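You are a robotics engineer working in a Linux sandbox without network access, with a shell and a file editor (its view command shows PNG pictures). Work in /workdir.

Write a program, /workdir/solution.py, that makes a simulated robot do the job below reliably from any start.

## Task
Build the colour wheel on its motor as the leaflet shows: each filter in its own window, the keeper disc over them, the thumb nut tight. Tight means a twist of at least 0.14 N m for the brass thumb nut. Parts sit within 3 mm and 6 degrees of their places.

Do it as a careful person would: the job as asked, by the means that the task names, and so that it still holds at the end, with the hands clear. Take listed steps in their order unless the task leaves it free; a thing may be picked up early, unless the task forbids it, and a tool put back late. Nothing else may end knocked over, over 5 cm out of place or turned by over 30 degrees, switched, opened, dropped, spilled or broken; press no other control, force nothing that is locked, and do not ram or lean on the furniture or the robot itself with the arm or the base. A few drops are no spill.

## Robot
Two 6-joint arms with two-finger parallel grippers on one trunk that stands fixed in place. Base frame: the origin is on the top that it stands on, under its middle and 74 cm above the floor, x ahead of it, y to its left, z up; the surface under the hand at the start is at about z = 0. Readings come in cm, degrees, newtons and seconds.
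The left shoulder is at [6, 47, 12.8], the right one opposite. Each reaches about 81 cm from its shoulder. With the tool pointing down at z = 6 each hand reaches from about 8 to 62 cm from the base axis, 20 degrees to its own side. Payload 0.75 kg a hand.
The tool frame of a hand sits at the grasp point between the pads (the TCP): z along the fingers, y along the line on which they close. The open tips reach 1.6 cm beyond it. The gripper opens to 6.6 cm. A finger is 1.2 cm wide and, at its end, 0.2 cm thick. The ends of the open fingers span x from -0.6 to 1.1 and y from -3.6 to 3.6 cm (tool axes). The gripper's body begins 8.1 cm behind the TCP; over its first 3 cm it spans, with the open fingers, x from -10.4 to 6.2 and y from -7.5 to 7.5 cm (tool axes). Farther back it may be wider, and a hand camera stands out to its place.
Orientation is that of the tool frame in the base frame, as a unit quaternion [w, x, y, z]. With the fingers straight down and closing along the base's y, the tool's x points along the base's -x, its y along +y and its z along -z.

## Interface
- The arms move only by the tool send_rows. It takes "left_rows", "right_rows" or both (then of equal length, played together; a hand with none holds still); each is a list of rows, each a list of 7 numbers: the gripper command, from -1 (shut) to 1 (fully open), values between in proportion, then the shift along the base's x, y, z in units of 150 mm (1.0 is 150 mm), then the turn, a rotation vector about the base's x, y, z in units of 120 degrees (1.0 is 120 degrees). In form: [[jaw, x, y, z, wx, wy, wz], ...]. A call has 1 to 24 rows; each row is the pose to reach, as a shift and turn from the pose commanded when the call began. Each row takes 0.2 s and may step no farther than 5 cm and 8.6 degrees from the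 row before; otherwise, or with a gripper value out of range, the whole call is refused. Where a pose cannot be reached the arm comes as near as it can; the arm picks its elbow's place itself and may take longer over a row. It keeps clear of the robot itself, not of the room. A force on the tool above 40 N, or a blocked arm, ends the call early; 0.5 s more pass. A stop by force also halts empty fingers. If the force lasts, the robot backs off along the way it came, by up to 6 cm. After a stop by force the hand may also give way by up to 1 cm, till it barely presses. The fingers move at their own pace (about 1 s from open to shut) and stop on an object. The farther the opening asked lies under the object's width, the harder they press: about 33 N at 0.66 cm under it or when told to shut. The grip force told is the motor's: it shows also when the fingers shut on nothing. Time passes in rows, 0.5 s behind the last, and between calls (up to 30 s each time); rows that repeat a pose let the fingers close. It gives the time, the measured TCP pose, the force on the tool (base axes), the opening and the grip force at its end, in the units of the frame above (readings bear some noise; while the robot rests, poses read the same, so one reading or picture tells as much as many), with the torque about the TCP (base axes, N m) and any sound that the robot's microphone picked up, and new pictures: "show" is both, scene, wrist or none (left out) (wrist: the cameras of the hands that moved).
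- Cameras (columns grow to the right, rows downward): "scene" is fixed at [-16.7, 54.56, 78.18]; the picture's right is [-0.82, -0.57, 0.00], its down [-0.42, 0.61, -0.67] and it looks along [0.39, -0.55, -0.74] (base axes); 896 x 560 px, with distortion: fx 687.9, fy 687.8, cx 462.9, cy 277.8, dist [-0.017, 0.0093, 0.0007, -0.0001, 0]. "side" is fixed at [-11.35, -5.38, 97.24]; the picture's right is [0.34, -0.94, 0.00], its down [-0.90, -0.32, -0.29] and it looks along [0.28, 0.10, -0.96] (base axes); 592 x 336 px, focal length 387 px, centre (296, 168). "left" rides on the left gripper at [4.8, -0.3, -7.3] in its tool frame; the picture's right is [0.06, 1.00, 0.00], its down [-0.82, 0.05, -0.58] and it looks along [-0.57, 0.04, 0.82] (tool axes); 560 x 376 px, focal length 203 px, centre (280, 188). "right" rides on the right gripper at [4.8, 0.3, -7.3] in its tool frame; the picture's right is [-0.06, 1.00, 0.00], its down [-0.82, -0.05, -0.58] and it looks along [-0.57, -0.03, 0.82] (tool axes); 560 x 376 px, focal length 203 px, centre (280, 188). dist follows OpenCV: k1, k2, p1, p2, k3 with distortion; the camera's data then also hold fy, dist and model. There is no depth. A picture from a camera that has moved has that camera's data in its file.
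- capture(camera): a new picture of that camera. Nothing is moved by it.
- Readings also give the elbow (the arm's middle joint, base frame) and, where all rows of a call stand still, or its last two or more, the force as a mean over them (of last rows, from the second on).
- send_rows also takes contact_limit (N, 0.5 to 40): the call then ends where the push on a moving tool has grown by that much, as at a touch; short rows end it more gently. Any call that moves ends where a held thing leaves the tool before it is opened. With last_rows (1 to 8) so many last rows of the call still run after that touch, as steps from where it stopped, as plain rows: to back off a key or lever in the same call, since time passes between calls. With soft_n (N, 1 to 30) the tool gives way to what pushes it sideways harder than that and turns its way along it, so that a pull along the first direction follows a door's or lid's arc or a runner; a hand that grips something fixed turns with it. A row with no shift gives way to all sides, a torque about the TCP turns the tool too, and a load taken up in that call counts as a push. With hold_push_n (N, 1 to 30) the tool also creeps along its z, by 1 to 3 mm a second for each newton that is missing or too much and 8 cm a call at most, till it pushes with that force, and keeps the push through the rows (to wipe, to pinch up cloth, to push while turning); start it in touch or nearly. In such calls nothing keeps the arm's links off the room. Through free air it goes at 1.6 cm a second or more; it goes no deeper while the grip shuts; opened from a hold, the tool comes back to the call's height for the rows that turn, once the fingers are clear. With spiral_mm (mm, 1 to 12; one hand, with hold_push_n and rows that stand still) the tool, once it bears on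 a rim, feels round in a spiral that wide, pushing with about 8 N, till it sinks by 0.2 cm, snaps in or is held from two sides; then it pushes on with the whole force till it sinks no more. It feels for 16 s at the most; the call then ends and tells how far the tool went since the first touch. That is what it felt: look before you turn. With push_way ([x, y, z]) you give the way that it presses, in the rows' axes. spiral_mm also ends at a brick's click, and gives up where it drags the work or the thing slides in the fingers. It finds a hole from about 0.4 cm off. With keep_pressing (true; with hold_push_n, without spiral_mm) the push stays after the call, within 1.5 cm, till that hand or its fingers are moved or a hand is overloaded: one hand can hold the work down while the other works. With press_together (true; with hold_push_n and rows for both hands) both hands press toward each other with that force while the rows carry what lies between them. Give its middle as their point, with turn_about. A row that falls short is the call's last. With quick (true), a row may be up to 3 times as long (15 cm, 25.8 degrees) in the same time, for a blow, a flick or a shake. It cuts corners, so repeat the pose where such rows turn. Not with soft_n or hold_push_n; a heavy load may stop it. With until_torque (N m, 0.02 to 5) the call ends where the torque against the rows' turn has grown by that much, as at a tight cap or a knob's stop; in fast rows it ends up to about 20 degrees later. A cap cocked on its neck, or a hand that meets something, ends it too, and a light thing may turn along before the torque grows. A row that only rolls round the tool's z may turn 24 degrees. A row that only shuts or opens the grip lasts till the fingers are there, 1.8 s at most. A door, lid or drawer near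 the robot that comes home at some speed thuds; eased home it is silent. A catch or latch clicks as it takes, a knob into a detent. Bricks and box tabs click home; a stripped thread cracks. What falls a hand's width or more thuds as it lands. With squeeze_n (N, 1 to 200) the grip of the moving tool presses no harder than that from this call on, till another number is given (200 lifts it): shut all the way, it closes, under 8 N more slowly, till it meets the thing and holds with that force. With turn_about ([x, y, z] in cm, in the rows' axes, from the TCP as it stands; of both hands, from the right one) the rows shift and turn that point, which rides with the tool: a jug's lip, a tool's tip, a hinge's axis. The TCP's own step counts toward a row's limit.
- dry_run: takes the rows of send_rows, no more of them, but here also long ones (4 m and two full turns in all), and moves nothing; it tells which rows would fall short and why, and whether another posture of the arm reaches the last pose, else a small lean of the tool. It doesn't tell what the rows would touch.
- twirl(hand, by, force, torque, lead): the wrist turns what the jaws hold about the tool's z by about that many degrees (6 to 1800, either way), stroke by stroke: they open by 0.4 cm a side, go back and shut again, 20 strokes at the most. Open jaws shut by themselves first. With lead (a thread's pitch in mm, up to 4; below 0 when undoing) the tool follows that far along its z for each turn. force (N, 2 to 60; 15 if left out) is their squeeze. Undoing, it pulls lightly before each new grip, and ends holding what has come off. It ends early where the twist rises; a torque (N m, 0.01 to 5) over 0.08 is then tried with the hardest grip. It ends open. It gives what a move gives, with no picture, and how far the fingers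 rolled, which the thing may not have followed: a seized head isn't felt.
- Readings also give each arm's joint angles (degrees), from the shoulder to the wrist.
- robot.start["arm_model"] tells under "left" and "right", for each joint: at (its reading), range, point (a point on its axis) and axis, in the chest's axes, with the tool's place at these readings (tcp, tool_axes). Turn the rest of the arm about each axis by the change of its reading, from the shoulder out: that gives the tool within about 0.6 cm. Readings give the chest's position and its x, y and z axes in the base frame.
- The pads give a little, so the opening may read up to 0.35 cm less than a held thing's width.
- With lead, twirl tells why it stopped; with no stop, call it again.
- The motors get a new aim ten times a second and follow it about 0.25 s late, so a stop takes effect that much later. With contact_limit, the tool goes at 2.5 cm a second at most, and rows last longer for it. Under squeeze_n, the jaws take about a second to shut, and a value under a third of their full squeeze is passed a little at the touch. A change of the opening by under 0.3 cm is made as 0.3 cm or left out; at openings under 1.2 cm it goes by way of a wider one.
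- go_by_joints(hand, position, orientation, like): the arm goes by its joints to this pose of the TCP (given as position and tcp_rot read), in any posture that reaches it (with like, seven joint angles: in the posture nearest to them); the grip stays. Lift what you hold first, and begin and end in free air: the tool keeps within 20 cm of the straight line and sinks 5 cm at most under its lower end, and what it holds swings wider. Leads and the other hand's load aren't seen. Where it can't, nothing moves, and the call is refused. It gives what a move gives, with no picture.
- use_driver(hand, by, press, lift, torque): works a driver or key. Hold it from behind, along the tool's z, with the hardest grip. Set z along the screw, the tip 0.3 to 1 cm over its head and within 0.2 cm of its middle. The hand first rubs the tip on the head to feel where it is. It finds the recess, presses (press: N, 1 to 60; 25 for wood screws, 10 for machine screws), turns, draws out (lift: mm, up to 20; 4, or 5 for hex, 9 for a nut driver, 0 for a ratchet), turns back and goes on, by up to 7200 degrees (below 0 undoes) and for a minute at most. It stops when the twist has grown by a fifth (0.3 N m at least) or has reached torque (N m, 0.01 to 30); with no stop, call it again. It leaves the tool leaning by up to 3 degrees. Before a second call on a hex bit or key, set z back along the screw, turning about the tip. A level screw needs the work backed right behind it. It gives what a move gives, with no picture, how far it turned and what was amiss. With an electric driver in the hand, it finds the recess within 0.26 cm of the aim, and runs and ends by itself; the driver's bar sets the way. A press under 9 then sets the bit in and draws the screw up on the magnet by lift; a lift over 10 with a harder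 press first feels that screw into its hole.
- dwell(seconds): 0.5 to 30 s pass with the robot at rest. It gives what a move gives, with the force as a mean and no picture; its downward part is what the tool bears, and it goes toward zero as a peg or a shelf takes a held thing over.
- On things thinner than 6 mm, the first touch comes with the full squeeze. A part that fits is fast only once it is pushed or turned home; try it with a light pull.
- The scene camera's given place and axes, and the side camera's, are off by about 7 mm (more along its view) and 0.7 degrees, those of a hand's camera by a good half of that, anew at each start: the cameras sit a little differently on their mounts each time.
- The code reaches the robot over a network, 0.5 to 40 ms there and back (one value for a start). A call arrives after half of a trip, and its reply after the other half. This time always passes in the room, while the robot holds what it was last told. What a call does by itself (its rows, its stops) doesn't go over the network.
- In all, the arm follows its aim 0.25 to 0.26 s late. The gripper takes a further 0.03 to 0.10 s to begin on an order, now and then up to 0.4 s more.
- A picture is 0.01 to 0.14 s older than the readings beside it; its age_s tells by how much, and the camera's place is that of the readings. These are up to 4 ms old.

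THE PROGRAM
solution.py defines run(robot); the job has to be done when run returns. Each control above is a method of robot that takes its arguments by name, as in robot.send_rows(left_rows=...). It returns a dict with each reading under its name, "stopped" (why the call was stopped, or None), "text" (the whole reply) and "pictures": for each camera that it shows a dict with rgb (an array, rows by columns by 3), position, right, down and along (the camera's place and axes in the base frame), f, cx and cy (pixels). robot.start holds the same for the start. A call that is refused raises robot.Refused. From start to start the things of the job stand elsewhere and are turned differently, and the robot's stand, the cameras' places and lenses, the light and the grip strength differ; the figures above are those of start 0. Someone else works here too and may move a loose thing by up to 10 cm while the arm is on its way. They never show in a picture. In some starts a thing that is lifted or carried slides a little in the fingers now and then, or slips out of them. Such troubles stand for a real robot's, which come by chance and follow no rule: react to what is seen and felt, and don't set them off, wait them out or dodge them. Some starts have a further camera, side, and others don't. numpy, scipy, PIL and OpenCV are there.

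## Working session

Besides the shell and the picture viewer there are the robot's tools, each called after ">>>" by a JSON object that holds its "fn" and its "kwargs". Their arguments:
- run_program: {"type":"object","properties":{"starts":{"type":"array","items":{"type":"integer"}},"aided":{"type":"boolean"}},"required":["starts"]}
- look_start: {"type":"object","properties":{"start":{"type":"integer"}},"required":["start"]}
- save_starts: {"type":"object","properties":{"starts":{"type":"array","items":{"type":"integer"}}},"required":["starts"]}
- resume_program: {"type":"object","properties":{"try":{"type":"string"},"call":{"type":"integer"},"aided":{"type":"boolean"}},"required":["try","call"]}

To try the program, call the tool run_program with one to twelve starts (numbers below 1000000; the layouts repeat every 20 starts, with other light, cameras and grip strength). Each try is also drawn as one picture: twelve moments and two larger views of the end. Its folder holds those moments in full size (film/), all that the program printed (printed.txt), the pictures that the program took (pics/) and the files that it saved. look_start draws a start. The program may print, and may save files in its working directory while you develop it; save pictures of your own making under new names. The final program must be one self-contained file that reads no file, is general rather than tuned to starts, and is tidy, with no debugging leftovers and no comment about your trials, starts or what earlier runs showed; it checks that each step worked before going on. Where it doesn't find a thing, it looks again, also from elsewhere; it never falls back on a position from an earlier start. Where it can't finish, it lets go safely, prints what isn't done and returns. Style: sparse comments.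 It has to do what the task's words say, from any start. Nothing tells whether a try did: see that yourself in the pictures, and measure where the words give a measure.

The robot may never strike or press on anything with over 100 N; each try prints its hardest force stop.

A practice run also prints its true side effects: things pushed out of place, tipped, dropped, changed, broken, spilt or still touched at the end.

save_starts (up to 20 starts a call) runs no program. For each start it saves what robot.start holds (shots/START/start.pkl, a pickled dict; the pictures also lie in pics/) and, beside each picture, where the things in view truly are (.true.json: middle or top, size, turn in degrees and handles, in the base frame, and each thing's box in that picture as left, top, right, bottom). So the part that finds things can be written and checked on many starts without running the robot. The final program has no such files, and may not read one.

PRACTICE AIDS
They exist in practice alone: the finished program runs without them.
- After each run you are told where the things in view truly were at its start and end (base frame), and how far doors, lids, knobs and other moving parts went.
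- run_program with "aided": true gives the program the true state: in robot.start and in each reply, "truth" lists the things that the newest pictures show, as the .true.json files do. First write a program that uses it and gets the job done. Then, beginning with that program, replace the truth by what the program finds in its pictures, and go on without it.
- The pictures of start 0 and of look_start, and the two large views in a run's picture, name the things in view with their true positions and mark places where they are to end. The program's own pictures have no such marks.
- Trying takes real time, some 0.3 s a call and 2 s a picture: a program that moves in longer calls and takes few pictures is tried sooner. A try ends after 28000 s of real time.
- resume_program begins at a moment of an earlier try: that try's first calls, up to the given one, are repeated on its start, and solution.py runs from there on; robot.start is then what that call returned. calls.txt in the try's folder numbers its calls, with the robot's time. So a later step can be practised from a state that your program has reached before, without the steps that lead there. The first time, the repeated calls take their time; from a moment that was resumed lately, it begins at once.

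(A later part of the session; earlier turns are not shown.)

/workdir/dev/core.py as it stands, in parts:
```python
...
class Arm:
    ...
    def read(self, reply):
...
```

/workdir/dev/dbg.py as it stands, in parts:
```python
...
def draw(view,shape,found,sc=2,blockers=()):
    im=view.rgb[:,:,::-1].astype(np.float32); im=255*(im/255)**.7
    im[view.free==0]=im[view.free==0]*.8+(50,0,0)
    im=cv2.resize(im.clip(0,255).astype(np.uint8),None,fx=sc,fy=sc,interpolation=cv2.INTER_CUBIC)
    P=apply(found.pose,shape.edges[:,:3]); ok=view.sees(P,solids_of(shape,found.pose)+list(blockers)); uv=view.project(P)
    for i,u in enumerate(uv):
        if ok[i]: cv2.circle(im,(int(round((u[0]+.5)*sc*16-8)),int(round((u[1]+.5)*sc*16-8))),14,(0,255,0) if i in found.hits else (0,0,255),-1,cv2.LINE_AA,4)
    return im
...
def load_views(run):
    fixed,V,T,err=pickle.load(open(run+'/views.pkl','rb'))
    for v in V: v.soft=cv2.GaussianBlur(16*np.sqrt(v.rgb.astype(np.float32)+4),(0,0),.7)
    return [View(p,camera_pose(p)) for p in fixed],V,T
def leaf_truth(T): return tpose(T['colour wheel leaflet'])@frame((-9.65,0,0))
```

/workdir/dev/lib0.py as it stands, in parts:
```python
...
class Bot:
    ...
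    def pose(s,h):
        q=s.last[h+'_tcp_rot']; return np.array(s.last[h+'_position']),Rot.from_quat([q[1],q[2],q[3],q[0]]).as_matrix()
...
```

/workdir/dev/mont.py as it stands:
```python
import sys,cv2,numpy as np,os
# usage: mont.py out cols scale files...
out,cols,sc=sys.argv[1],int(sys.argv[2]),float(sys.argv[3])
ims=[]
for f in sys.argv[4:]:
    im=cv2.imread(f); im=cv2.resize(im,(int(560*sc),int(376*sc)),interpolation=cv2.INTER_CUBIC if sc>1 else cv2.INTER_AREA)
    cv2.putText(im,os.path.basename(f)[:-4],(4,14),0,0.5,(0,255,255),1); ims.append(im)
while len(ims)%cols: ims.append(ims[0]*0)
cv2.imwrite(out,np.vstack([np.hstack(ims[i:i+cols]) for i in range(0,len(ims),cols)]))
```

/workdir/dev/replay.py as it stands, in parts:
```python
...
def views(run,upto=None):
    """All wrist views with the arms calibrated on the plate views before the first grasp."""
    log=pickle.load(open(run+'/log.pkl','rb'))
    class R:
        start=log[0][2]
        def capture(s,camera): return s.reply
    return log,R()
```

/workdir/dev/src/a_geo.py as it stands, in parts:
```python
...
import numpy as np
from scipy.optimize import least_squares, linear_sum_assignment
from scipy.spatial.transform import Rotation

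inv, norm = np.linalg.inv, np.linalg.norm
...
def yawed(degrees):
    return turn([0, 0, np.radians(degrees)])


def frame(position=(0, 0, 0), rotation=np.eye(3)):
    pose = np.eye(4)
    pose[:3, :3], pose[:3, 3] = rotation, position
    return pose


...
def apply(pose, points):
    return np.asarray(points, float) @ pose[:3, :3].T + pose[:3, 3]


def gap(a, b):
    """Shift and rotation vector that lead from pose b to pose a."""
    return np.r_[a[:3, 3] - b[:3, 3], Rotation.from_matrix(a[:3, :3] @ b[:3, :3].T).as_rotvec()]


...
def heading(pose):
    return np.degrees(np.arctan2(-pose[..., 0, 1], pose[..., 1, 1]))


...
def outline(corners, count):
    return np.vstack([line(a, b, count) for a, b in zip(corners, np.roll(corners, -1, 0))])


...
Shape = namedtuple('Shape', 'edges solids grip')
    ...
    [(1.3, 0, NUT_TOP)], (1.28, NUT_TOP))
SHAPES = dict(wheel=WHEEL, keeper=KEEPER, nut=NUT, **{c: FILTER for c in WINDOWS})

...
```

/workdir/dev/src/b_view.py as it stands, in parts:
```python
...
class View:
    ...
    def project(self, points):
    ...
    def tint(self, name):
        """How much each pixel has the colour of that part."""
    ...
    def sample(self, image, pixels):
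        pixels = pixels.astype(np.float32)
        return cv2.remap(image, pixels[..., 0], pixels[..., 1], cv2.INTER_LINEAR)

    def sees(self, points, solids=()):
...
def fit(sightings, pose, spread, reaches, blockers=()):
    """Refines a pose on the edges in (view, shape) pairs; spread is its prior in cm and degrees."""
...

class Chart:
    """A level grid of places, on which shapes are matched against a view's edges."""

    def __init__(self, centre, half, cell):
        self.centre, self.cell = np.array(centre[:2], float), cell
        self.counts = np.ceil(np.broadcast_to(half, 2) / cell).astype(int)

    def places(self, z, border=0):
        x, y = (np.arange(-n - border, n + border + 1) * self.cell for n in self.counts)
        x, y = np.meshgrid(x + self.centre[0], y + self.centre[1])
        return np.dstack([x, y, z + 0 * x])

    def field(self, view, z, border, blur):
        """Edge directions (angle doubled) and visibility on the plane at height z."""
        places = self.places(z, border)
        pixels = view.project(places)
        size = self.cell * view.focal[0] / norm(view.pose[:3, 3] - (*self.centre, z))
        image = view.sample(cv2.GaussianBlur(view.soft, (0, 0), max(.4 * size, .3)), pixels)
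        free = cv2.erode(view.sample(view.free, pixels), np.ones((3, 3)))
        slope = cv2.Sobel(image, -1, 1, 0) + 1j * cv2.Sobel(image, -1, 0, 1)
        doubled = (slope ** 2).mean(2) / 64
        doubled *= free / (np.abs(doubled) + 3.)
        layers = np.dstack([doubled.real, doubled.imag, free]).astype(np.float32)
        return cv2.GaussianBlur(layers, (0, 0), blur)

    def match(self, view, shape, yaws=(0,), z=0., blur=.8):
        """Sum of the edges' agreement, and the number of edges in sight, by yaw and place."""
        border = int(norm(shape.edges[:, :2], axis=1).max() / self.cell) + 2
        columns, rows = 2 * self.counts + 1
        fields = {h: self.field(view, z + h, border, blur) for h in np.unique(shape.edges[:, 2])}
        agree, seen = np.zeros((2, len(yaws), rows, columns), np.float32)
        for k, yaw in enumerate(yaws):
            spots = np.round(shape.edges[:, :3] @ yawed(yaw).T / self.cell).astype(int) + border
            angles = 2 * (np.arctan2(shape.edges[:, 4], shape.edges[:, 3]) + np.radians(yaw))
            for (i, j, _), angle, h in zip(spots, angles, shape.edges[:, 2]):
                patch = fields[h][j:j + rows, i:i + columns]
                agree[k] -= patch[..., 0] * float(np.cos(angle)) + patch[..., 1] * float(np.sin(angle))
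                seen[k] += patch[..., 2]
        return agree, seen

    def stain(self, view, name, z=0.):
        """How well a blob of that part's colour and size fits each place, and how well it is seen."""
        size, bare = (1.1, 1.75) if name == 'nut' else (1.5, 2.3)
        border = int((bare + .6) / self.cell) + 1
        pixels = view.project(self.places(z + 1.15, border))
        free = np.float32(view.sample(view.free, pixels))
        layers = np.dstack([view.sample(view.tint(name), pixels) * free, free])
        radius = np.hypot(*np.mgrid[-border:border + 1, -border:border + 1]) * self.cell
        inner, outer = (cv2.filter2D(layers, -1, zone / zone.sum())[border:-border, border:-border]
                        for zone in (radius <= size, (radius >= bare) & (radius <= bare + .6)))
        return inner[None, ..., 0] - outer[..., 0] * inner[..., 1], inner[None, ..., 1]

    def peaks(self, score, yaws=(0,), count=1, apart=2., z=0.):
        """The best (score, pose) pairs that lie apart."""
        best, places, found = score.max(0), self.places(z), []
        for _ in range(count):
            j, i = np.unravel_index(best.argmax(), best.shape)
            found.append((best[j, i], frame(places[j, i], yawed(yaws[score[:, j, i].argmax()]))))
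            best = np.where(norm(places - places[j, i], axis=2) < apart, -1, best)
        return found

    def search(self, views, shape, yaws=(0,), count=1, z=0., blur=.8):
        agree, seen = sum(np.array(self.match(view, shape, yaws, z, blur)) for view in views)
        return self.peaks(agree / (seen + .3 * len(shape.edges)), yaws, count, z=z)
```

```bash
cd /workdir; cat dev/src/e_job.py; cat dev/dbg.py; cat dev/build.py
```

```text
# ---------------------------------------------------------------- the job

OPEN = 6.6


class Job:
    def __init__(self, robot):
        self.robot, self.room = robot, Room()
        self.arms = [Arm(robot, 'left'), Arm(robot, 'right')]
        self.views = []

    def note(self, what, **things):
        pass

    def travel(self, arm, goal, load=None, skip=None):
        for other in self.arms:
            if other is not arm and norm(other.pose[:2, 3] - other.shoulder[:2]) > 24:
                self.park(other)
        self.move(arm, goal, load, skip)

    def move(self, arm, goal, load=None, skip=None):
        points = hand_points(arm.width)
        if load is not None:
            points = np.vstack([points, load])
        stopped = arm.follow(self.room.route(arm, goal, points, skip))
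        if stopped:
            raise Trouble(f'the {arm.name} arm was stopped: {stopped}')

    def park(self, arm):
        side = np.sign(arm.shoulder[1])
        self.move(arm, frame((*arm.shoulder[:2] + (19, -6 * side), 20), tool_axes(-15 * side, 0)))

    def calibrate_fingers(self, arm):
        sightings = []
        for width in (3., OPEN):
            arm.grip(width)
            view = arm.look(cover=False)
            view.pose = frame(rotation=arm.seen_from[:3, :3])
            sightings.append((view, Shape(finger_edges(arm.width) - (*arm.seen_from[:3, 3], 0, 0, 0), [], None)))
        found = fit(sightings, np.eye(4), (.4, .4, .4, .4, .4, .4), (22, 16, 12, 8, 5, 3, 2, 2))
        self.note('fingers', sightings=sightings, found=found)
        if found.share > .6:
            arm.mount = inv(view.pose) @ inv(found.pose) @ view.pose

    def gaze(self, arm, target, distance, twists=(0, 45, -45, 90, -90), leans=(0, 12, 24)):
        """Brings the camera to look at a point on the table; returns whether it could."""
        target = np.array([*target[:2], 0.])
        outward = np.degrees(np.arctan2(*(target - arm.shoulder)[1::-1]))
        options = [(twist, lean, back) for twist in twists for lean in leans for back in range(0, 13, 2)]
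        poses = np.array([viewpoint(target - back * yawed(outward)[:, 0], distance, outward + twist, lean)
                          for twist, lean, back in options])
        cost = self.room.strain(arm, poses, OPEN) + np.abs(options) @ (.003, .04, .3)
        if not np.isfinite(cost.min()):
            return False
        self.travel(arm, poses[cost.argmin()])
        return True

    def sight_plate(self, arm):
        view, plate, doubt = arm.look(), self.room.plate, 3 if arm.sightings else 7
        yaws = heading(plate) + np.arange(-doubt, doubt + 1) * 2
        for _, guess in Chart(plate[:2, 3], doubt, .3).search([view], PLATE, yaws, 3, blur=1.5):
            found = fit([(view, PLATE)], guess, (2, 2, 2, 4, 4, 4), (12, 9, 6, 4, 3, 2, 2))
            self.note('plate', sightings=[(view, PLATE)], found=found)
            if found.share > .65 and found.count > 60:
                view.pose = plate @ inv(found.pose) @ view.pose
                view.jaws = None
                arm.learn(view.pose)
                self.views.append(view)
                return

    def calibrate(self, arm):
        self.calibrate_fingers(arm)
        for distance, twist, lean in ((30, 0, 20), (26, -75, 0), (22, -140, -10), (24, -40, 20), (24, 0, 0),
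                                      (26, 75, 0), (22, 140, -10), (24, 40, 20), (21, 0, 8)):
            if self.gaze(arm, self.room.plate[:2, 3], distance, [twist], [lean]):
                self.sight_plate(arm)
        if len(arm.sightings) < 3:
            raise Trouble(f'the {arm.name} camera cannot make out the motor plate')

    def sweep(self, arm, distance, spots):
        """Pictures of the table at (radius, bearing toward the other arm) around an arm."""
        for radius, bearing in spots:
            target = arm.shoulder + yawed(-np.sign(arm.shoulder[1]) * bearing) @ (radius, 0, 0)
            if self.gaze(arm, target, distance):
                self.views.append(arm.look())

    # ------------------------------------------------------------ finding

    def blockers(self, skip=None):
        solids = [s for name, pose in self.room.parts.items() if name != skip
                  for s in solids_of(SHAPES[name], pose, .1)]
        return solids + solids_of(PLATE, self.room.plate)[1:]

    def guesses(self, views, name, chart, yaws=(0,), count=1):
        if name not in HUES:
            return chart.search(views, SHAPES[name], yaws, count)
        score, seen = sum(np.array(chart.stain(view, name)) for view in views)
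        return chart.peaks(score / (seen + .3), yaws, count)

    def locate(self, arm, name, radius, any_yaw=False):
        """Measures a part that lies on the table near where it was last seen."""
        view, shape, last = arm.look(), SHAPES[name], self.room.parts[name]
        yaws = (0,) if name != 'wheel' else np.arange(0, 360, 2.5) if any_yaw else heading(last) + np.arange(-6, 7, 2)
        for score, guess in self.guesses([view], name, Chart(last[:2, 3], radius, .2 if any_yaw else .1), yaws, 2):
            found = best_fit([(view, shape)], guess, (.3, .3, .2, .5, .5, 3), .35)
            self.note('locate ' + name, sightings=[(view, shape)], found=found, score=score)
            if score > .25 and found.share > .5:
                self.room.parts[name] = upright(found.pose, found.pose[2, 3])
                return True
        return False

    def in_hand(self, arm, name, held):
        """Pose of the part in the tool frame."""
        view, shape = arm.look(), SHAPES[name]
        found = best_fit([(view, shape)], arm.pose @ held, (.3, .3, .2, 3, 3, 3), .2)
        new = inv(arm.pose) @ found.pose
        self.note('held ' + name, sightings=[(view, shape)], found=found, change=gap(new, held) * np.repeat([1, 57.3], 3), width=arm.width)
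        if found.share < .5:
            raise Trouble(f'the {name} is not in the hand as expected')
        return new, view

    # ------------------------------------------------------------ handling

    def jaws(self, name):
        return 2 * SHAPES[name].grip[0] + 1.3

    def rate(self, arm, name, place, yaws, lean, width, rise):
        poses = np.array([grasp_pose(SHAPES[name], place, yaw, lean) for yaw in yaws])
        above = self.room.strain(arm, raised(poses, rise), width, name)
        return self.room.strain(arm, poses, width, name) + np.where(np.isfinite(above), 0, np.inf)

    def plan(self, arm, name, source, target):
        """Cost, yaw and lean of the best grasp with which this arm can both take and put the part."""
        yaws, best = np.arange(0, 360, 7.5), (np.inf, 0, 0)
        for lean in (0, 6, -6, 12, -12, 18, -18, 24, -24):
            take = self.rate(arm, name, source, yaws, lean, self.jaws(name), 2)
            put = self.rate(arm, name, target, yaws + heading(target) - heading(source), lean,
                            self.jaws(name) - .6, 5 if name not in WINDOWS else 2)
            cost = take + (put if name == 'wheel' else put.min()) + (abs(lean) / 12) ** 1.5
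            best = min(best, (cost.min(), yaws[cost.argmin()], lean))
        return best

    def take(self, arm, name, yaw, lean):
        shape, parts = SHAPES[name], self.room.parts
        if arm.width < OPEN - .3:
            arm.grip(OPEN)
        self.travel(arm, raised(grasp_pose(shape, parts[name], yaw, lean), 4.5))
        if not self.locate(arm, name, 4):
            raise Trouble(f'the {name} is not where it was')
        arm.jaw = self.jaws(name) / 3.3 - 1
        arm.straight(raised(grasp_pose(shape, parts[name], yaw, lean), 1.5), 1.)
        if not self.locate(arm, name, 1):
            raise Trouble(f'the {name} is not where it was')
        goal = grasp_pose(shape, parts[name], yaw, lean)
        arm.settle(raised(goal, 1.3), .25, .3)
        arm.straight(raised(goal, .1), .4)
        arm.settle(goal, .15)
        self.note('grasp', miss=gap(arm.pose, goal) * np.repeat([1, 57.3], 3))
        arm.grip(0)
        held = inv(arm.pose) @ parts[name]
        held[1, 3] = 0
        if abs(arm.width - 2 * shape.grip[0] + .15) > .4:
            raise Trouble(f'the grasp of the {name} missed')
        arm.straight(raised(arm.pose, 2.5), .8)
        return self.in_hand(arm, name, held)[0]

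    def seat(self, name):
        """Where the part belongs."""
        if name in WINDOWS:
            return self.room.parts['wheel'] @ frame((*window_centre(name), DISC_TOP - PLUG))
        return raised(self.room.plate, COLLAR_TOP + dict(wheel=0, keeper=HUB_TOP, nut=HUB_TOP + KEEPER_TOP)[name])

    def put_pose(self, arm, name, held, target, rise):
        """The best tool pose that has the held part at the target, turned any way."""
        yaws = (0,) if name == 'wheel' else np.arange(0, 360, 5)
        poses = np.array([target @ flat(0, 0, yaw) @ inv(held) for yaw in yaws])
        cost = self.room.strain(arm, poses, self.jaws(name) - .6, name)
        cost += np.where(np.isfinite(self.room.strain(arm, raised(poses, rise), arm.width, name)), 0, np.inf)
        if not np.isfinite(cost.min()):
            raise Trouble(f'the {arm.name} arm cannot put the {name} in its place')
        return poses[cost.argmin()]

    def sight_wheel(self, view, blockers=()):
        sightings, blockers = [(view, WHEEL)], self.blockers('wheel') + list(blockers)
        found = fit(sightings, self.room.parts['wheel'], (.15, .15, .1, .5, .5, 2), (7, 5, 3, 2, 2), blockers)
        self.note('wheel', sightings=sightings, found=found, blockers=blockers)
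        if found.share > .5:
            self.room.parts['wheel'] = upright(found.pose, found.pose[2, 3])

    def lower(self, arm, goal, entry, depth):
        """Lowers from just over the entry to that height over the goal; returns how far short it stays."""
        arm.straight(raised(goal, entry + .4), .6)
        arm.settle(raised(goal, entry + .35), .06, .2)
        self.note('above', miss=gap(arm.pose, goal) * np.repeat([1, 57.3], 3))
        arm.straight(raised(goal, depth - .25), .3, free=False)
        self.note('below', miss=gap(arm.pose, goal) * np.repeat([1, 57.3], 3))
        return arm.pose[2, 3] - goal[2, 3] - depth

    def release(self, arm, name, held):
        self.room.parts[name] = upright(arm.pose @ held, (arm.pose @ held)[2, 3])
        arm.grip(self.jaws(name) - .6)
        arm.straight(raised(arm.pose, 3), .8)

    def fit_filter(self, arm, name, held):
        goal = self.put_pose(arm, name, held, self.seat(name), 2)
        self.travel(arm, raised(goal, 2.4), load_points(FILTER, held), name)
        held, view = self.in_hand(arm, name, held)
        self.sight_wheel(view, solids_of(FILTER, arm.pose @ held, .15))
        goal = flat(*self.seat(name)[:2, 3], heading(goal @ held), self.seat(name)[2, 3]) @ inv(held)
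        short = self.lower(arm, goal, PLUG, 0)
        self.release(arm, name, held)
        return short


def run(robot):
    Job(robot).build()
import sys,time,pickle,cv2,numpy as np
import core
from core import *
np.set_printoptions(precision=2,suppress=True,linewidth=170)
class Rec:
    def __init__(s,r): s._r=r; s.start=r.start; s.Refused=r.Refused; s.log=[('start',{},r.start)]; s.truth={t['name']:t for t in r.start.get('truth',[])}
    def __getattr__(s,n):
        f=getattr(s._r,n)
        def g(**k):
            o=f(**k); s.log.append((n,k,o))
            for t in o.get('truth',[]): s.truth[t['name']]=t
            if o.get('stopped'): print('   STOP',len(s.log)-1,n,o['stopped'])
            return o
        return g
    def save(s): pickle.dump(s.log,open('log.pkl','wb'))
NAMES={'wheel':'filter wheel','keeper':'keeper disc','nut':'brass thumb nut',**{c:c+' filter' for c in WINDOWS}}
def tpose(t): return flat(t['centre'][0],t['centre'][1],t['yaw']+90,t['foot_top_z'][0])
def draw(view,shape,found,sc=2,blockers=()):
    im=view.rgb[:,:,::-1].astype(np.float32); im=255*(im/255)**.7
    im[view.free==0]=im[view.free==0]*.8+(50,0,0)
    im=cv2.resize(im.clip(0,255).astype(np.uint8),None,fx=sc,fy=sc,interpolation=cv2.INTER_CUBIC)
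    P=apply(found.pose,shape.edges[:,:3]); ok=view.sees(P,solids_of(shape,found.pose)+list(blockers)); uv=view.project(P)
    for i,u in enumerate(uv):
        if ok[i]: cv2.circle(im,(int(round((u[0]+.5)*sc*16-8)),int(round((u[1]+.5)*sc*16-8))),14,(0,255,0) if i in found.hits else (0,0,255),-1,cv2.LINE_AA,4)
    return im
class Noting:
    count=0
    def note(s,what,sightings=None,found=None,blockers=(),**k):
        n=len(s.robot.log)-1
        txt=' '.join(f'{a}={np.round(np.float64(b),2) if not isinstance(b,(str,type(None))) else b}' for a,b in k.items())
        if found is not None:
            txt=f'share {found.share:.2f} n {found.count} at {found.pose[:3,3]} yaw {heading(found.pose):.1f} tilt {tilt(found.pose):.1f} '+txt
            Noting.count+=1
            cv2.imwrite(f'f{n:03d}_{Noting.count}_{what.replace(" ","_")}.jpg',draw(*sightings[-1],found,blockers=blockers),[1,92])
        open('notes.txt','a').write(f'[{n}] {what}: {txt}\n')
def load_views(run):
    fixed,V,T,err=pickle.load(open(run+'/views.pkl','rb'))
    for v in V: v.soft=cv2.GaussianBlur(16*np.sqrt(v.rgb.astype(np.float32)+4),(0,0),.7)
    return [View(p,camera_pose(p)) for p in fixed],V,T
def leaf_truth(T): return tpose(T['colour wheel leaflet'])@frame((-9.65,0,0))
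import glob
open('/workdir/dev/core.py','w').write(''.join(open(f).read() for f in sorted(glob.glob('/workdir/dev/src/*.py'))))
```

View /workdir/start0/pics/000_scene.png

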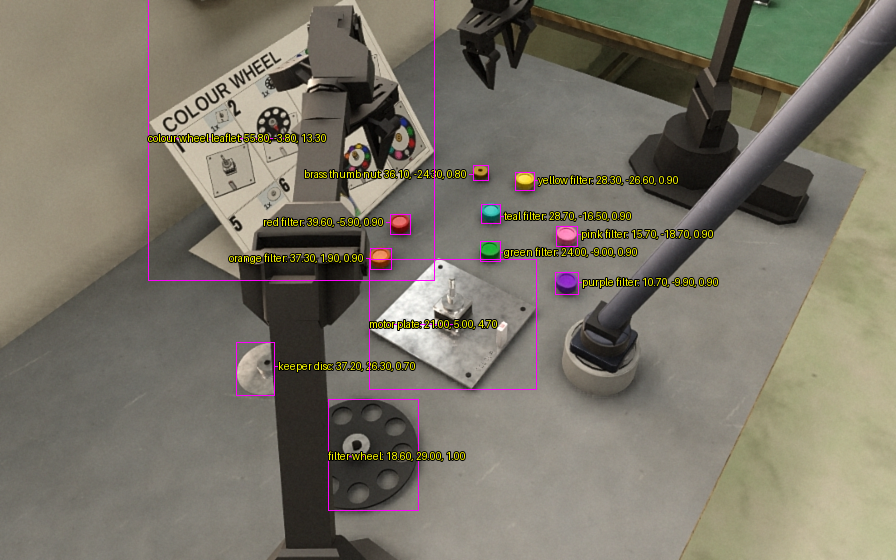

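```bash
cd /workdir; cat solution.py; cat runs/009_start0/solution.py; cat dev/t15.py; cat dev/t14.py; ls runs/013_start20 runs/013_start20/pics; ls shots/0 shots/0/pics; cat dev/leaf.py
```

```text
import sys
sys.path.insert(0,'/workdir/dev')
from dbg import *
class J(Noting,Job): pass
def run(robot):
    r=Rec(robot); j=J(r); T=r.truth; fixed=[]
    try:
        for a in j.arms: j.room.plate=tpose(T['motor plate']) if 'motor plate' in T else flat(25,0); j.park(a)
        for c in ('scene','side'):
            if c in robot.start['pictures']: fixed.append(r.capture(camera=c)['pictures'][c])
        j.room.plate=tpose(T['motor plate'])
        for a in j.arms[::-1]:
            j.calibrate(a)
            if 'colour wheel leaflet' in T: j.room.leaflet=tpose(T['colour wheel leaflet'])@frame((-9.65,0,0))
            j.sweep(a,32,[(46,40),(42,15),(26,35),(28,90)])
    except Trouble as e: print('TROUBLE',e)
    finally:
        for v in j.views: del v.soft
        pickle.dump((fixed,j.views,T,[a.errors for a in j.arms]),open('views.pkl','wb'))
        for a in j.arms: print(a.name,len(a.sightings),np.degrees(a.errors[:6]),a.errors[12:15])
import sys
sys.path.insert(0,'/workdir/dev')
from dbg import *
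class J(Noting,Job): pass
def run(robot):
    r=Rec(robot); j=J(r); T=r.truth
    try:
        j.room.plate=tpose(T['motor plate']); l=T['colour wheel leaflet']; j.room.leaflet=tpose(l)@frame((-9.65,0,0))
        for a in j.arms[::-1]: j.calibrate(a)
        for n,t in NAMES.items():
            if t in T: j.room.parts[n]=tpose(T[t])
        W=j.room.parts['wheel']
        j.travel(a,viewpoint(W[:3,3],24,-50,0)); j.locate(a,'wheel',6,True)
        target=j.seat('wheel')
        cost,yaw,lean=j.plan(a,'wheel',j.room.parts['wheel'],target); print(cost,yaw,lean)
        held=j.take(a,'wheel',yaw,lean)
        goal=target@inv(held)
        j.travel(a,raised(goal,6),load_points(WHEEL,held),'wheel')
        held,view=j.in_hand(a,'wheel',held); goal=target@inv(held)
        print(j.lower(a,frame(target[:3,0]*-.1)@goal,4.8,4.0))
        print(j.lower(a,goal,1.2,0))
        j.release(a,'wheel',held)
        for name in FILTER_STEPS:
            (cost,yaw,lean),a=min(((j.plan(a,name,j.room.parts[name],j.seat(name)),a) for a in j.arms),key=lambda x:x[0]); print(name,a.name,cost,yaw,lean)
            held=j.take(a,name,yaw,lean)
            j.fit_filter(a,name,held)
        name='keeper'
        (cost,yaw,lean),a=min(((j.plan(a,name,j.room.parts[name],j.seat(name)),a) for a in j.arms),key=lambda x:x[0]); print(name,a.name,cost,yaw,lean)
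        held=j.take(a,name,yaw,lean)
        goal=j.put_pose(a,name,held,j.seat(name),4)
        j.travel(a,raised(goal,4),load_points(KEEPER,held),name)
        held,view=j.in_hand(a,name,held); goal=j.put_pose(a,name,held,j.seat(name),4)
        print(j.lower(a,goal,2.8,2.0)); j.in_hand(a,name,held)
        a.straight(raised(goal,-.25),.4,free=False); print(gap(a.pose,goal)); j.in_hand(a,name,held)
        j.release(a,name,held); a.look()
    except Trouble as e: print('TROUBLE',e)
    finally: r.save()
import sys,json,glob; sys.path.insert(0,'dev')
from dbg import *
from scipy.optimize import minimize
D=[load_views(f'runs/013_start{s}') for s in (20,25,24)]
def stack(V,L,x0,a,sc,top=20):
    v_,u_=np.mgrid[top:1:-1/sc,20:-20:-1/sc]; P=apply(L,np.dstack([x0+v_*np.sin(np.radians(a)),u_,v_*np.cos(np.radians(a))])); I=[];W=[]
    for v in V:
        uv=v.project(P); w=np.float32(v.sample(v.free,uv))
        if w.mean()>.1: I.append(v.sample(v.soft,uv)); W.append(w[...,None])
    return np.array(I),np.array(W)
def cost(x):
    c=0
    for F,V,T in D:
        I,W=stack(V,leaf_truth(T),*x,3); I=np.array([i-cv2.GaussianBlur(i,(0,0),4) for i in I]); m=(I*W).sum(0)/(W.sum(0)+1e-6); c+=(np.minimum(np.abs(I-m),30)*W).sum()/W.sum()
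    return c
r=minimize(cost,[0,27],method='Nelder-Mead',options=dict(xatol=.03,fatol=.01,initial_simplex=[[0,27],[.6,27],[0,30]])); print(r.x,r.fun,cost([0,27]))
F,V,T=D[0]; I,W=stack(V,leaf_truth(T),*r.x,30,top=16); m=(((I*W).sum(0)/(W.sum(0)+1e-6)/16)**2).clip(0,255).astype(np.uint8)[:,:,::-1].copy()
for u in range(-20,21,2): cv2.putText(m,str(u),(int((20-u)*30),12),0,.4,(0,0,255)); cv2.line(m,(int((20-u)*30),0),(int((20-u)*30),500),(255,128,0))
for v in range(2,16,2): cv2.putText(m,str(v),(0,int((16-v)*30)),0,.4,(0,0,255)); cv2.line(m,(0,int((16-v)*30)),(1200,int((16-v)*30)),(255,128,0))
cv2.imwrite('dev/a.png',m)
import sys,json,glob; sys.path.insert(0,'dev')
from dbg import *
ims=[]
for run in sorted(glob.glob('runs/013_start*')):
    F,V,T=load_views(run)
    if not V: continue
    L=leaf_truth(T); sc=12
    v_,u_=np.mgrid[33:-3:-1/sc,23:-23:-1/sc]; P=np.dstack([v_*np.sin(np.radians(27)),u_,v_*np.cos(np.radians(27))]); P=apply(L,P)
    acc=0;W=1e-9
    for v in V+F:
        uv=v.project(P); d=norm(P-v.pose[:3,3],axis=2); w=cv2.erode(v.sample(v.free,uv),np.ones((5,5)))*(v.focal[0]/d/5)**8*(1 if v in V else 1e-3)
        acc=acc+v.sample(v.rgb,uv)*w[...,None]; W=W+w[...,None]
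    im=np.ascontiguousarray((acc/W).astype(np.uint8)[:,:,::-1]); cv2.rectangle(im,(2*sc,int(3.3*sc)),(44*sc,33*sc),(0,0,255)); ims.append(im)
ims+=[ims[0]*0]*(9-len(ims))
cv2.imwrite('dev/a.png',np.vstack([np.hstack(ims[i:i+3]) for i in (0,3,6)]))
runs/013_start20:
calls.txt
f008_1_fingers.jpg
f011_2_plate.jpg
f013_3_plate.jpg
f015_4_plate.jpg
f018_5_plate.jpg
f020_6_plate.jpg
f022_7_plate.jpg
f024_8_plate.jpg
f027_9_plate.jpg
f029_10_plate.jpg
f041_11_fingers.jpg
f044_12_plate.jpg
f046_13_plate.jpg
f048_14_plate.jpg
f051_15_plate.jpg
f053_16_plate.jpg
f055_17_plate.jpg
f057_18_plate.jpg
f060_19_plate.jpg
f062_20_plate.jpg
film
film.png
notes.txt
pics
printed.txt
solution.py
views.pkl

runs/013_start20/pics:
000_left.json
000_left.png
000_right.json
000_right.png
000_scene.json
000_scene.png
000_side.json
000_side.png
004_scene.json
004_scene.png
005_side.json
005_side.png
007_right.json
007_right.png
009_right.json
009_right.png
013_right.json
013_right.png
016_right.json
016_right.png
018_right.json
018_right.png
022_right.json
022_right.png
025_right.json
025_right.png
027_right.json
027_right.png
030_right.json
030_right.png
033_right.json
033_right.png
036_right.json
036_right.png
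038_right.json
038_right.png
041_right.json
041_right.png
043_right.json
043_right.png
046_right.json
046_right.png
048_left.json
048_left.png
050_left.json
050_left.png
054_left.json
054_left.png
057_left.json
057_left.png
059_left.json
059_left.png
063_left.json
063_left.png
066_left.json
066_left.png
068_left.json
068_left.png
071_left.json
071_left.png
075_left.json
075_left.png
077_left.json
077_left.png
080_left.json
080_left.png
082_left.json
082_left.png
085_left.json
085_left.png
087_left.json
087_left.png
shots/0:
pics
start.pkl

shots/0/pics:
000_left.json
000_left.png
000_left.true.json
000_right.json
000_right.png
000_right.true.json
000_scene.json
000_scene.png
000_scene.true.json
000_side.json
000_side.png
000_side.true.json
import pickle, json, glob, cv2, numpy as np
ims=[]
for i in [3,17,16,18,2,1,4,6,9]:
    s=pickle.load(open(f'shots/{i}/start.pkl','rb'))
    for t in json.load(open(f'shots/{i}/pics/000_scene.true.json'))['things']:
        if 'leaflet' in t['name']:
            b=np.clip(t['box'],0,900)
            im=s['pictures']['scene']['rgb'][b[1]:b[3],b[0]:b[2],::-1]
            k=min(640/im.shape[1],640/im.shape[0])
            im=cv2.resize(im,None,fx=k,fy=k,interpolation=cv2.INTER_CUBIC)
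            o=np.zeros((640,640,3),np.uint8);o[:im.shape[0],:im.shape[1]]=im[:640,:640]
            ims.append(o)
cv2.imwrite('dev/a.png',np.vstack([np.hstack(ims[:3]),np.hstack(ims[3:6])]))
```

```bash
cd /workdir; ls runs/013_start*/pics/*scene.png | grep -v 000_ ; python dev/mont.py dev/a.png 3 0.7 $(ls runs/013_start*/pics/*scene.png | grep -v 000_ | head -9)
```

```text
runs/013_start20/pics/004_scene.png
runs/013_start22/pics/005_scene.png
runs/013_start23/pics/003_scene.png
runs/013_start24/pics/005_scene.png
runs/013_start25/pics/004_scene.png
runs/013_start26/pics/004_scene.png
runs/013_start28/pics/004_scene.png
runs/013_start29/pics/004_scene.png
runs/013_start30/pics/004_scene.png
```

View /workdir/dev/a.png

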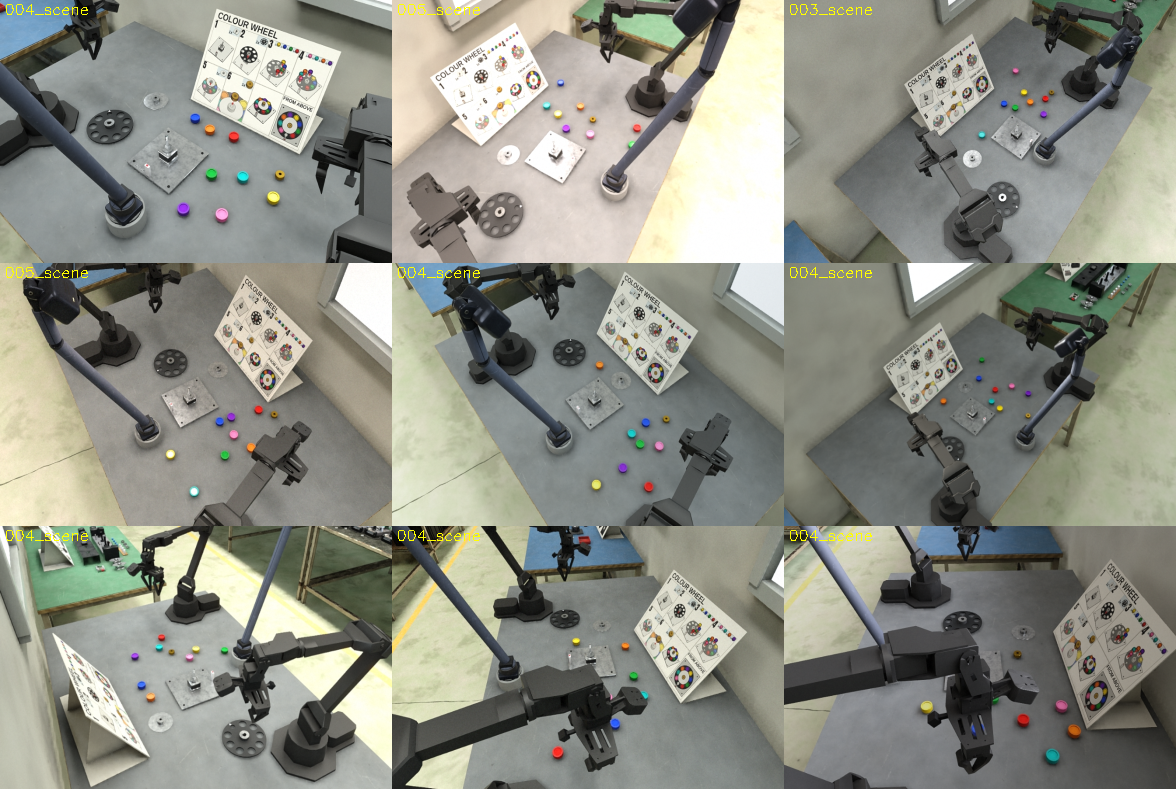

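```bash
cd /workdir; python - <<'E'
s=open('dev/src/b_view.py').read()
i=s.index('class Chart:')
s=s[:i]+'''class Chart:
    """A level grid of places, on which shapes and colours are sought in a set of views."""

    def __init__(self, views, centre, half, cell):
        self.views, self.centre, self.cell = views, np.array(centre[:2], float), cell
        self.counts = np.ceil(np.broadcast_to(half, 2) / cell).astype(int)

    def places(self, z, border=0):
        x, y = (np.arange(-n - border, n + border + 1) * self.cell for n in self.counts)
        x, y = np.meshgrid(x + self.centre[0], y + self.centre[1])
        return np.dstack([x, y, z + 0 * x])

    def merge(self, z, border, layer):
        """Mean of a layer over the views, on the plane at height z; near views count more."""
        places, total, weights = self.places(z, border), 0, .05
        for view in self.views:
            pixels, ray = view.project(places), view.pose[:3, 3] - places
            detail = view.focal[0] * ray[..., 2] / (ray ** 2).sum(2)
            weight = cv2.erode(view.sample(view.free, pixels), np.ones((3, 3))) * np.clip(detail / 4, 0, 1) ** 2
            total, weights = total + layer(view, pixels) * weight, weights + weight
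        return total / weights

    def colour(self, name, z, border):
        return np.float32(self.merge(z, border, lambda view, pixels: view.sample(view.tint(name), pixels)))

    def edges(self, z, border, blur):
        """Directions of the edges, as complex numbers with the angle doubled."""
        def layer(view, pixels):
            size = self.cell * view.focal[0] / norm(view.pose[:3, 3] - (*self.centre, z))
            image = view.sample(cv2.GaussianBlur(view.soft, (0, 0), max(.4 * size, .3)), pixels)
            slope = cv2.Sobel(image, -1, 1, 0) + 1j * cv2.Sobel(image, -1, 0, 1)
            doubled = (slope ** 2).mean(2) / 64
            return doubled / (np.abs(doubled) + 3.)

        return np.complex64(gaussian_filter(self.merge(z, border, layer), blur))

    def patch(self, field, point):
        """The field as read at this offset from each place."""
        columns, rows = 2 * self.counts + 1
        i, j = np.round(point[:2] / self.cell).astype(int) + (len(field) - rows) // 2
        return field[j:j + rows, i:i + columns]

    def match(self, shape, yaws=(0,), z=0., blur=.8):
        """Agreement of the edges with a shape, by yaw and place."""
        points, tangents = shape.edges[:, :3], shape.edges[:, 3] + 1j * shape.edges[:, 4]
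        border = int(norm(points[:, :2], axis=1).max() / self.cell) + 2
        fields = {h: self.edges(z + h, border, blur) for h in np.unique(points[:, 2])}
        return np.array([sum((self.patch(fields[point[2]], point) * complex(phase)).real for point, phase
                             in zip(points @ yawed(yaw).T, -(tangents * np.exp(1j * np.radians(yaw))) ** -2))
                         for yaw in yaws]) / len(points)

    def stain(self, name, z=0.):
        """How well a blob of that part's colour and size fits each place."""
        size, bare = (1.1, 1.75) if name == 'nut' else (1.5, 2.3)
        border = int((bare + .6) / self.cell) + 1
        radius = np.hypot(*np.mgrid[-border:border + 1, -border:border + 1]) * self.cell
        inner, outer = radius <= size, (radius >= bare) & (radius <= bare + .6)
        score = cv2.filter2D(self.colour(name, z + 1.15, border), -1, inner / inner.sum() - outer / outer.sum())
        return self.patch(score, np.zeros(2))[None]

    def spots(self, spots, yaws):
        """Agreement with a pattern of (colour, point) spots, by yaw and place."""
        border = int(max(norm(point[:2]) for _, point in spots) / self.cell) + 2
        fields = [gaussian_filter(self.colour(name, point[2], border), 1) for name, point in spots]
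        return np.array([np.mean([self.patch(field, yawed(yaw) @ point) for field, (_, point) in zip(fields, spots)], 0)
                         for yaw in yaws])

    def peaks(self, score, yaws=(0,), count=1, z=0.):
        """The best (score, pose) pairs that lie apart."""
        best, places, found = score.max(0), self.places(z), []
        for _ in range(count):
            j, i = np.unravel_index(best.argmax(), best.shape)
            found.append((best[j, i], frame(places[j, i], yawed(yaws[score[:, j, i].argmax()]))))
            best = np.where(norm(places - places[j, i], axis=2) < 2, -1, best)
        return found
'''
open('dev/src/b_view.py','w').write(s)
s=open('dev/src/a_geo.py').read()
s=s.replace("from scipy.optimize import least_squares, linear_sum_assignment\n","from scipy.ndimage import gaussian_filter\nfrom scipy.optimize import least_squares\n")
s=s.replace('''SHAPES = dict(''','''

def on_leaflet(left, up):
    """A point of the leaflet's board, which leans back from its front edge."""
    return np.array([.5 * up, left, .866 * up])


LEAFLET = Shape(outline([on_leaflet(21, .4), on_leaflet(21, 30.4), on_leaflet(-21, 30.4), on_leaflet(-21, .4)], 40),
                [], None)
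LEAFLET_SPOTS = [(name, on_leaflet(left, up)) for name, left, up in (
    ('red', -17.1, 4.9), ('green', -18.2, 6.7), ('blue', -17.9, 8.7), ('yellow', -16.2, 10),
    ('purple', -14.2, 10.1), ('orange', -12.6, 8.7), ('teal', -12.2, 6.7), ('pink', -13.3, 4.9),
    ('orange', 8.8, 7), ('yellow', 1.2, 7), ('nut', 4.9, 8.3))]
SHAPES = dict(''')
open('dev/src/a_geo.py','w').write(s)
E
python dev/build.py
cat > dev/t16.py <<'E'
import sys,glob,time; sys.path.insert(0,'dev')
from dbg import *
ims=[]
for s in (20,22,24,25,26,28,29,30):
    F,V,T=load_views(f'runs/013_start{s}'); L=leaf_truth(T)@frame((-.48,0,0)); t=time.time()
    for VV in (V[:9],V[:22]):
        c=Chart(VV,(40,0),(36,45),.5); yaws=np.arange(-90,91,2.5)
        P=c.peaks(c.spots(LEAFLET_SPOTS,yaws),yaws,2)
        f=fit([(v,LEAFLET) for v in VV],P[0][1],(1,1,.2,.5,.5,3),(6,4,3,2,2))
        print(s,len(VV),'%.2f %.2f'%(P[0][0],P[1][0]),gap(inv(L)@P[0][1],np.eye(4))[[0,1,5]]*(1,1,57),'fit',gap(inv(L)@f.pose,np.eye(4))*np.repeat([1,57],3),'%.2f'%f.share,f.count,L[:2,3],'%.0f'%heading(L),'%.1fs'%(time.time()-t))
    ims.append(draw(max(V,key=lambda v:v.sees(apply(L,LEAFLET.edges[:,:3])).sum()),LEAFLET,f._replace(hits=[]),1))
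cv2.imwrite('dev/a.png',np.vstack([np.hstack(ims[:3]),np.hstack(ims[3:6])]))
E
python dev/t16.py
```

```text
20 9 0.62 0.51 [ 0.33  0.14 -1.99] fit [ 0.32  0.05  0.3  -0.24 -0.19 -0.2 ] 1.00 200 [45.68 -4.15] 2 2.1s
20 22 0.77 0.58 [ 0.33  0.14 -1.99] fit [ 0.17 -0.12  0.38  0.17  0.32  0.36] 0.79 621 [45.68 -4.15] 2 7.0s
22 9 0.53 0.47 [-0.31  0.17  1.49] fit [ 0.28  0.11  0.27 -0.13  0.38 -0.6 ] 0.86 160 [52.79 -9.19] -4 2.1s
22 22 0.80 0.62 [ 0.19  0.21 -0.99] fit [ 0.27  0.07  0.27 -0.03  0.02 -0.44] 0.86 649 [52.79 -9.19] -4 7.1s
24 9 0.76 0.67 [-0.07  0.    0.  ] fit [ 0.26 -0.06  0.34  0.03 -0.04  0.23] 0.93 215 [48.07  9.  ] -0 2.1s
24 22 0.79 0.63 [-0.07  0.    0.  ] fit [ 0.27 -0.09  0.31  0.21  0.01  0.44] 0.83 464 [48.07  9.  ] -0 7.0s
25 9 0.80 0.69 [-0.37 -0.3   2.49] fit [ 0.43 -0.19  0.2   0.55  0.21  0.77] 0.83 274 [43.87 12.3 ] -0 2.0s
25 22 0.79 0.65 [0.13 0.2  0.  ] fit [ 0.22 -0.    0.36 -0.09  0.38 -0.18] 0.78 530 [43.87 12.3 ] -0 6.7s
26 9 0.75 0.67 [ 0.23  0.05 -1.99] fit [ 0.13 -0.17  0.42 -0.1   0.22  0.03] 0.83 245 [55.78  4.95] 2 2.0s
26 22 0.83 0.66 [0.23 0.05 0.5 ] fit [ 0.24 -0.04  0.31  0.01 -0.07 -0.03] 0.81 669 [55.78  4.95] 2 6.9s
28 9 0.76 0.69 [-0.4  -0.07  0.99] fit [ 0.17 -0.17  0.37 -0.06 -0.08  0.47] 0.96 261 [53.39  6.09] 4 2.2s
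28 22 0.83 0.64 [ 0.1  -0.1   0.99] fit [ 0.25 -0.22  0.32  0.16 -0.14  0.78] 0.90 646 [53.39  6.09] 4 7.3s
29 9 0.75 0.67 [-0.05  0.12 -0.5 ] fit [ 0.09  0.05  0.39 -0.4   0.3  -0.73] 0.93 262 [56.57  1.39] 8 2.2s
29 22 0.84 0.67 [ 0.44  0.05 -0.5 ] fit [ 0.24  0.04  0.29 -0.13 -0.16 -0.37] 0.84 707 [56.57  1.39] 8 7.2s
30 9 0.73 0.67 [-0.67 -0.1   2.49] fit [ 0.16  0.03  0.14 -0.15  0.91 -0.05] 0.83 172 [55.17 -2.4 ] -0 2.1s
30 22 0.80 0.63 [-0.17 -0.1   0.  ] fit [ 0.13  0.02  0.17 -0.17  0.76 -0.14] 0.71 470 [55.17 -2.4 ] -0 7.0s
```

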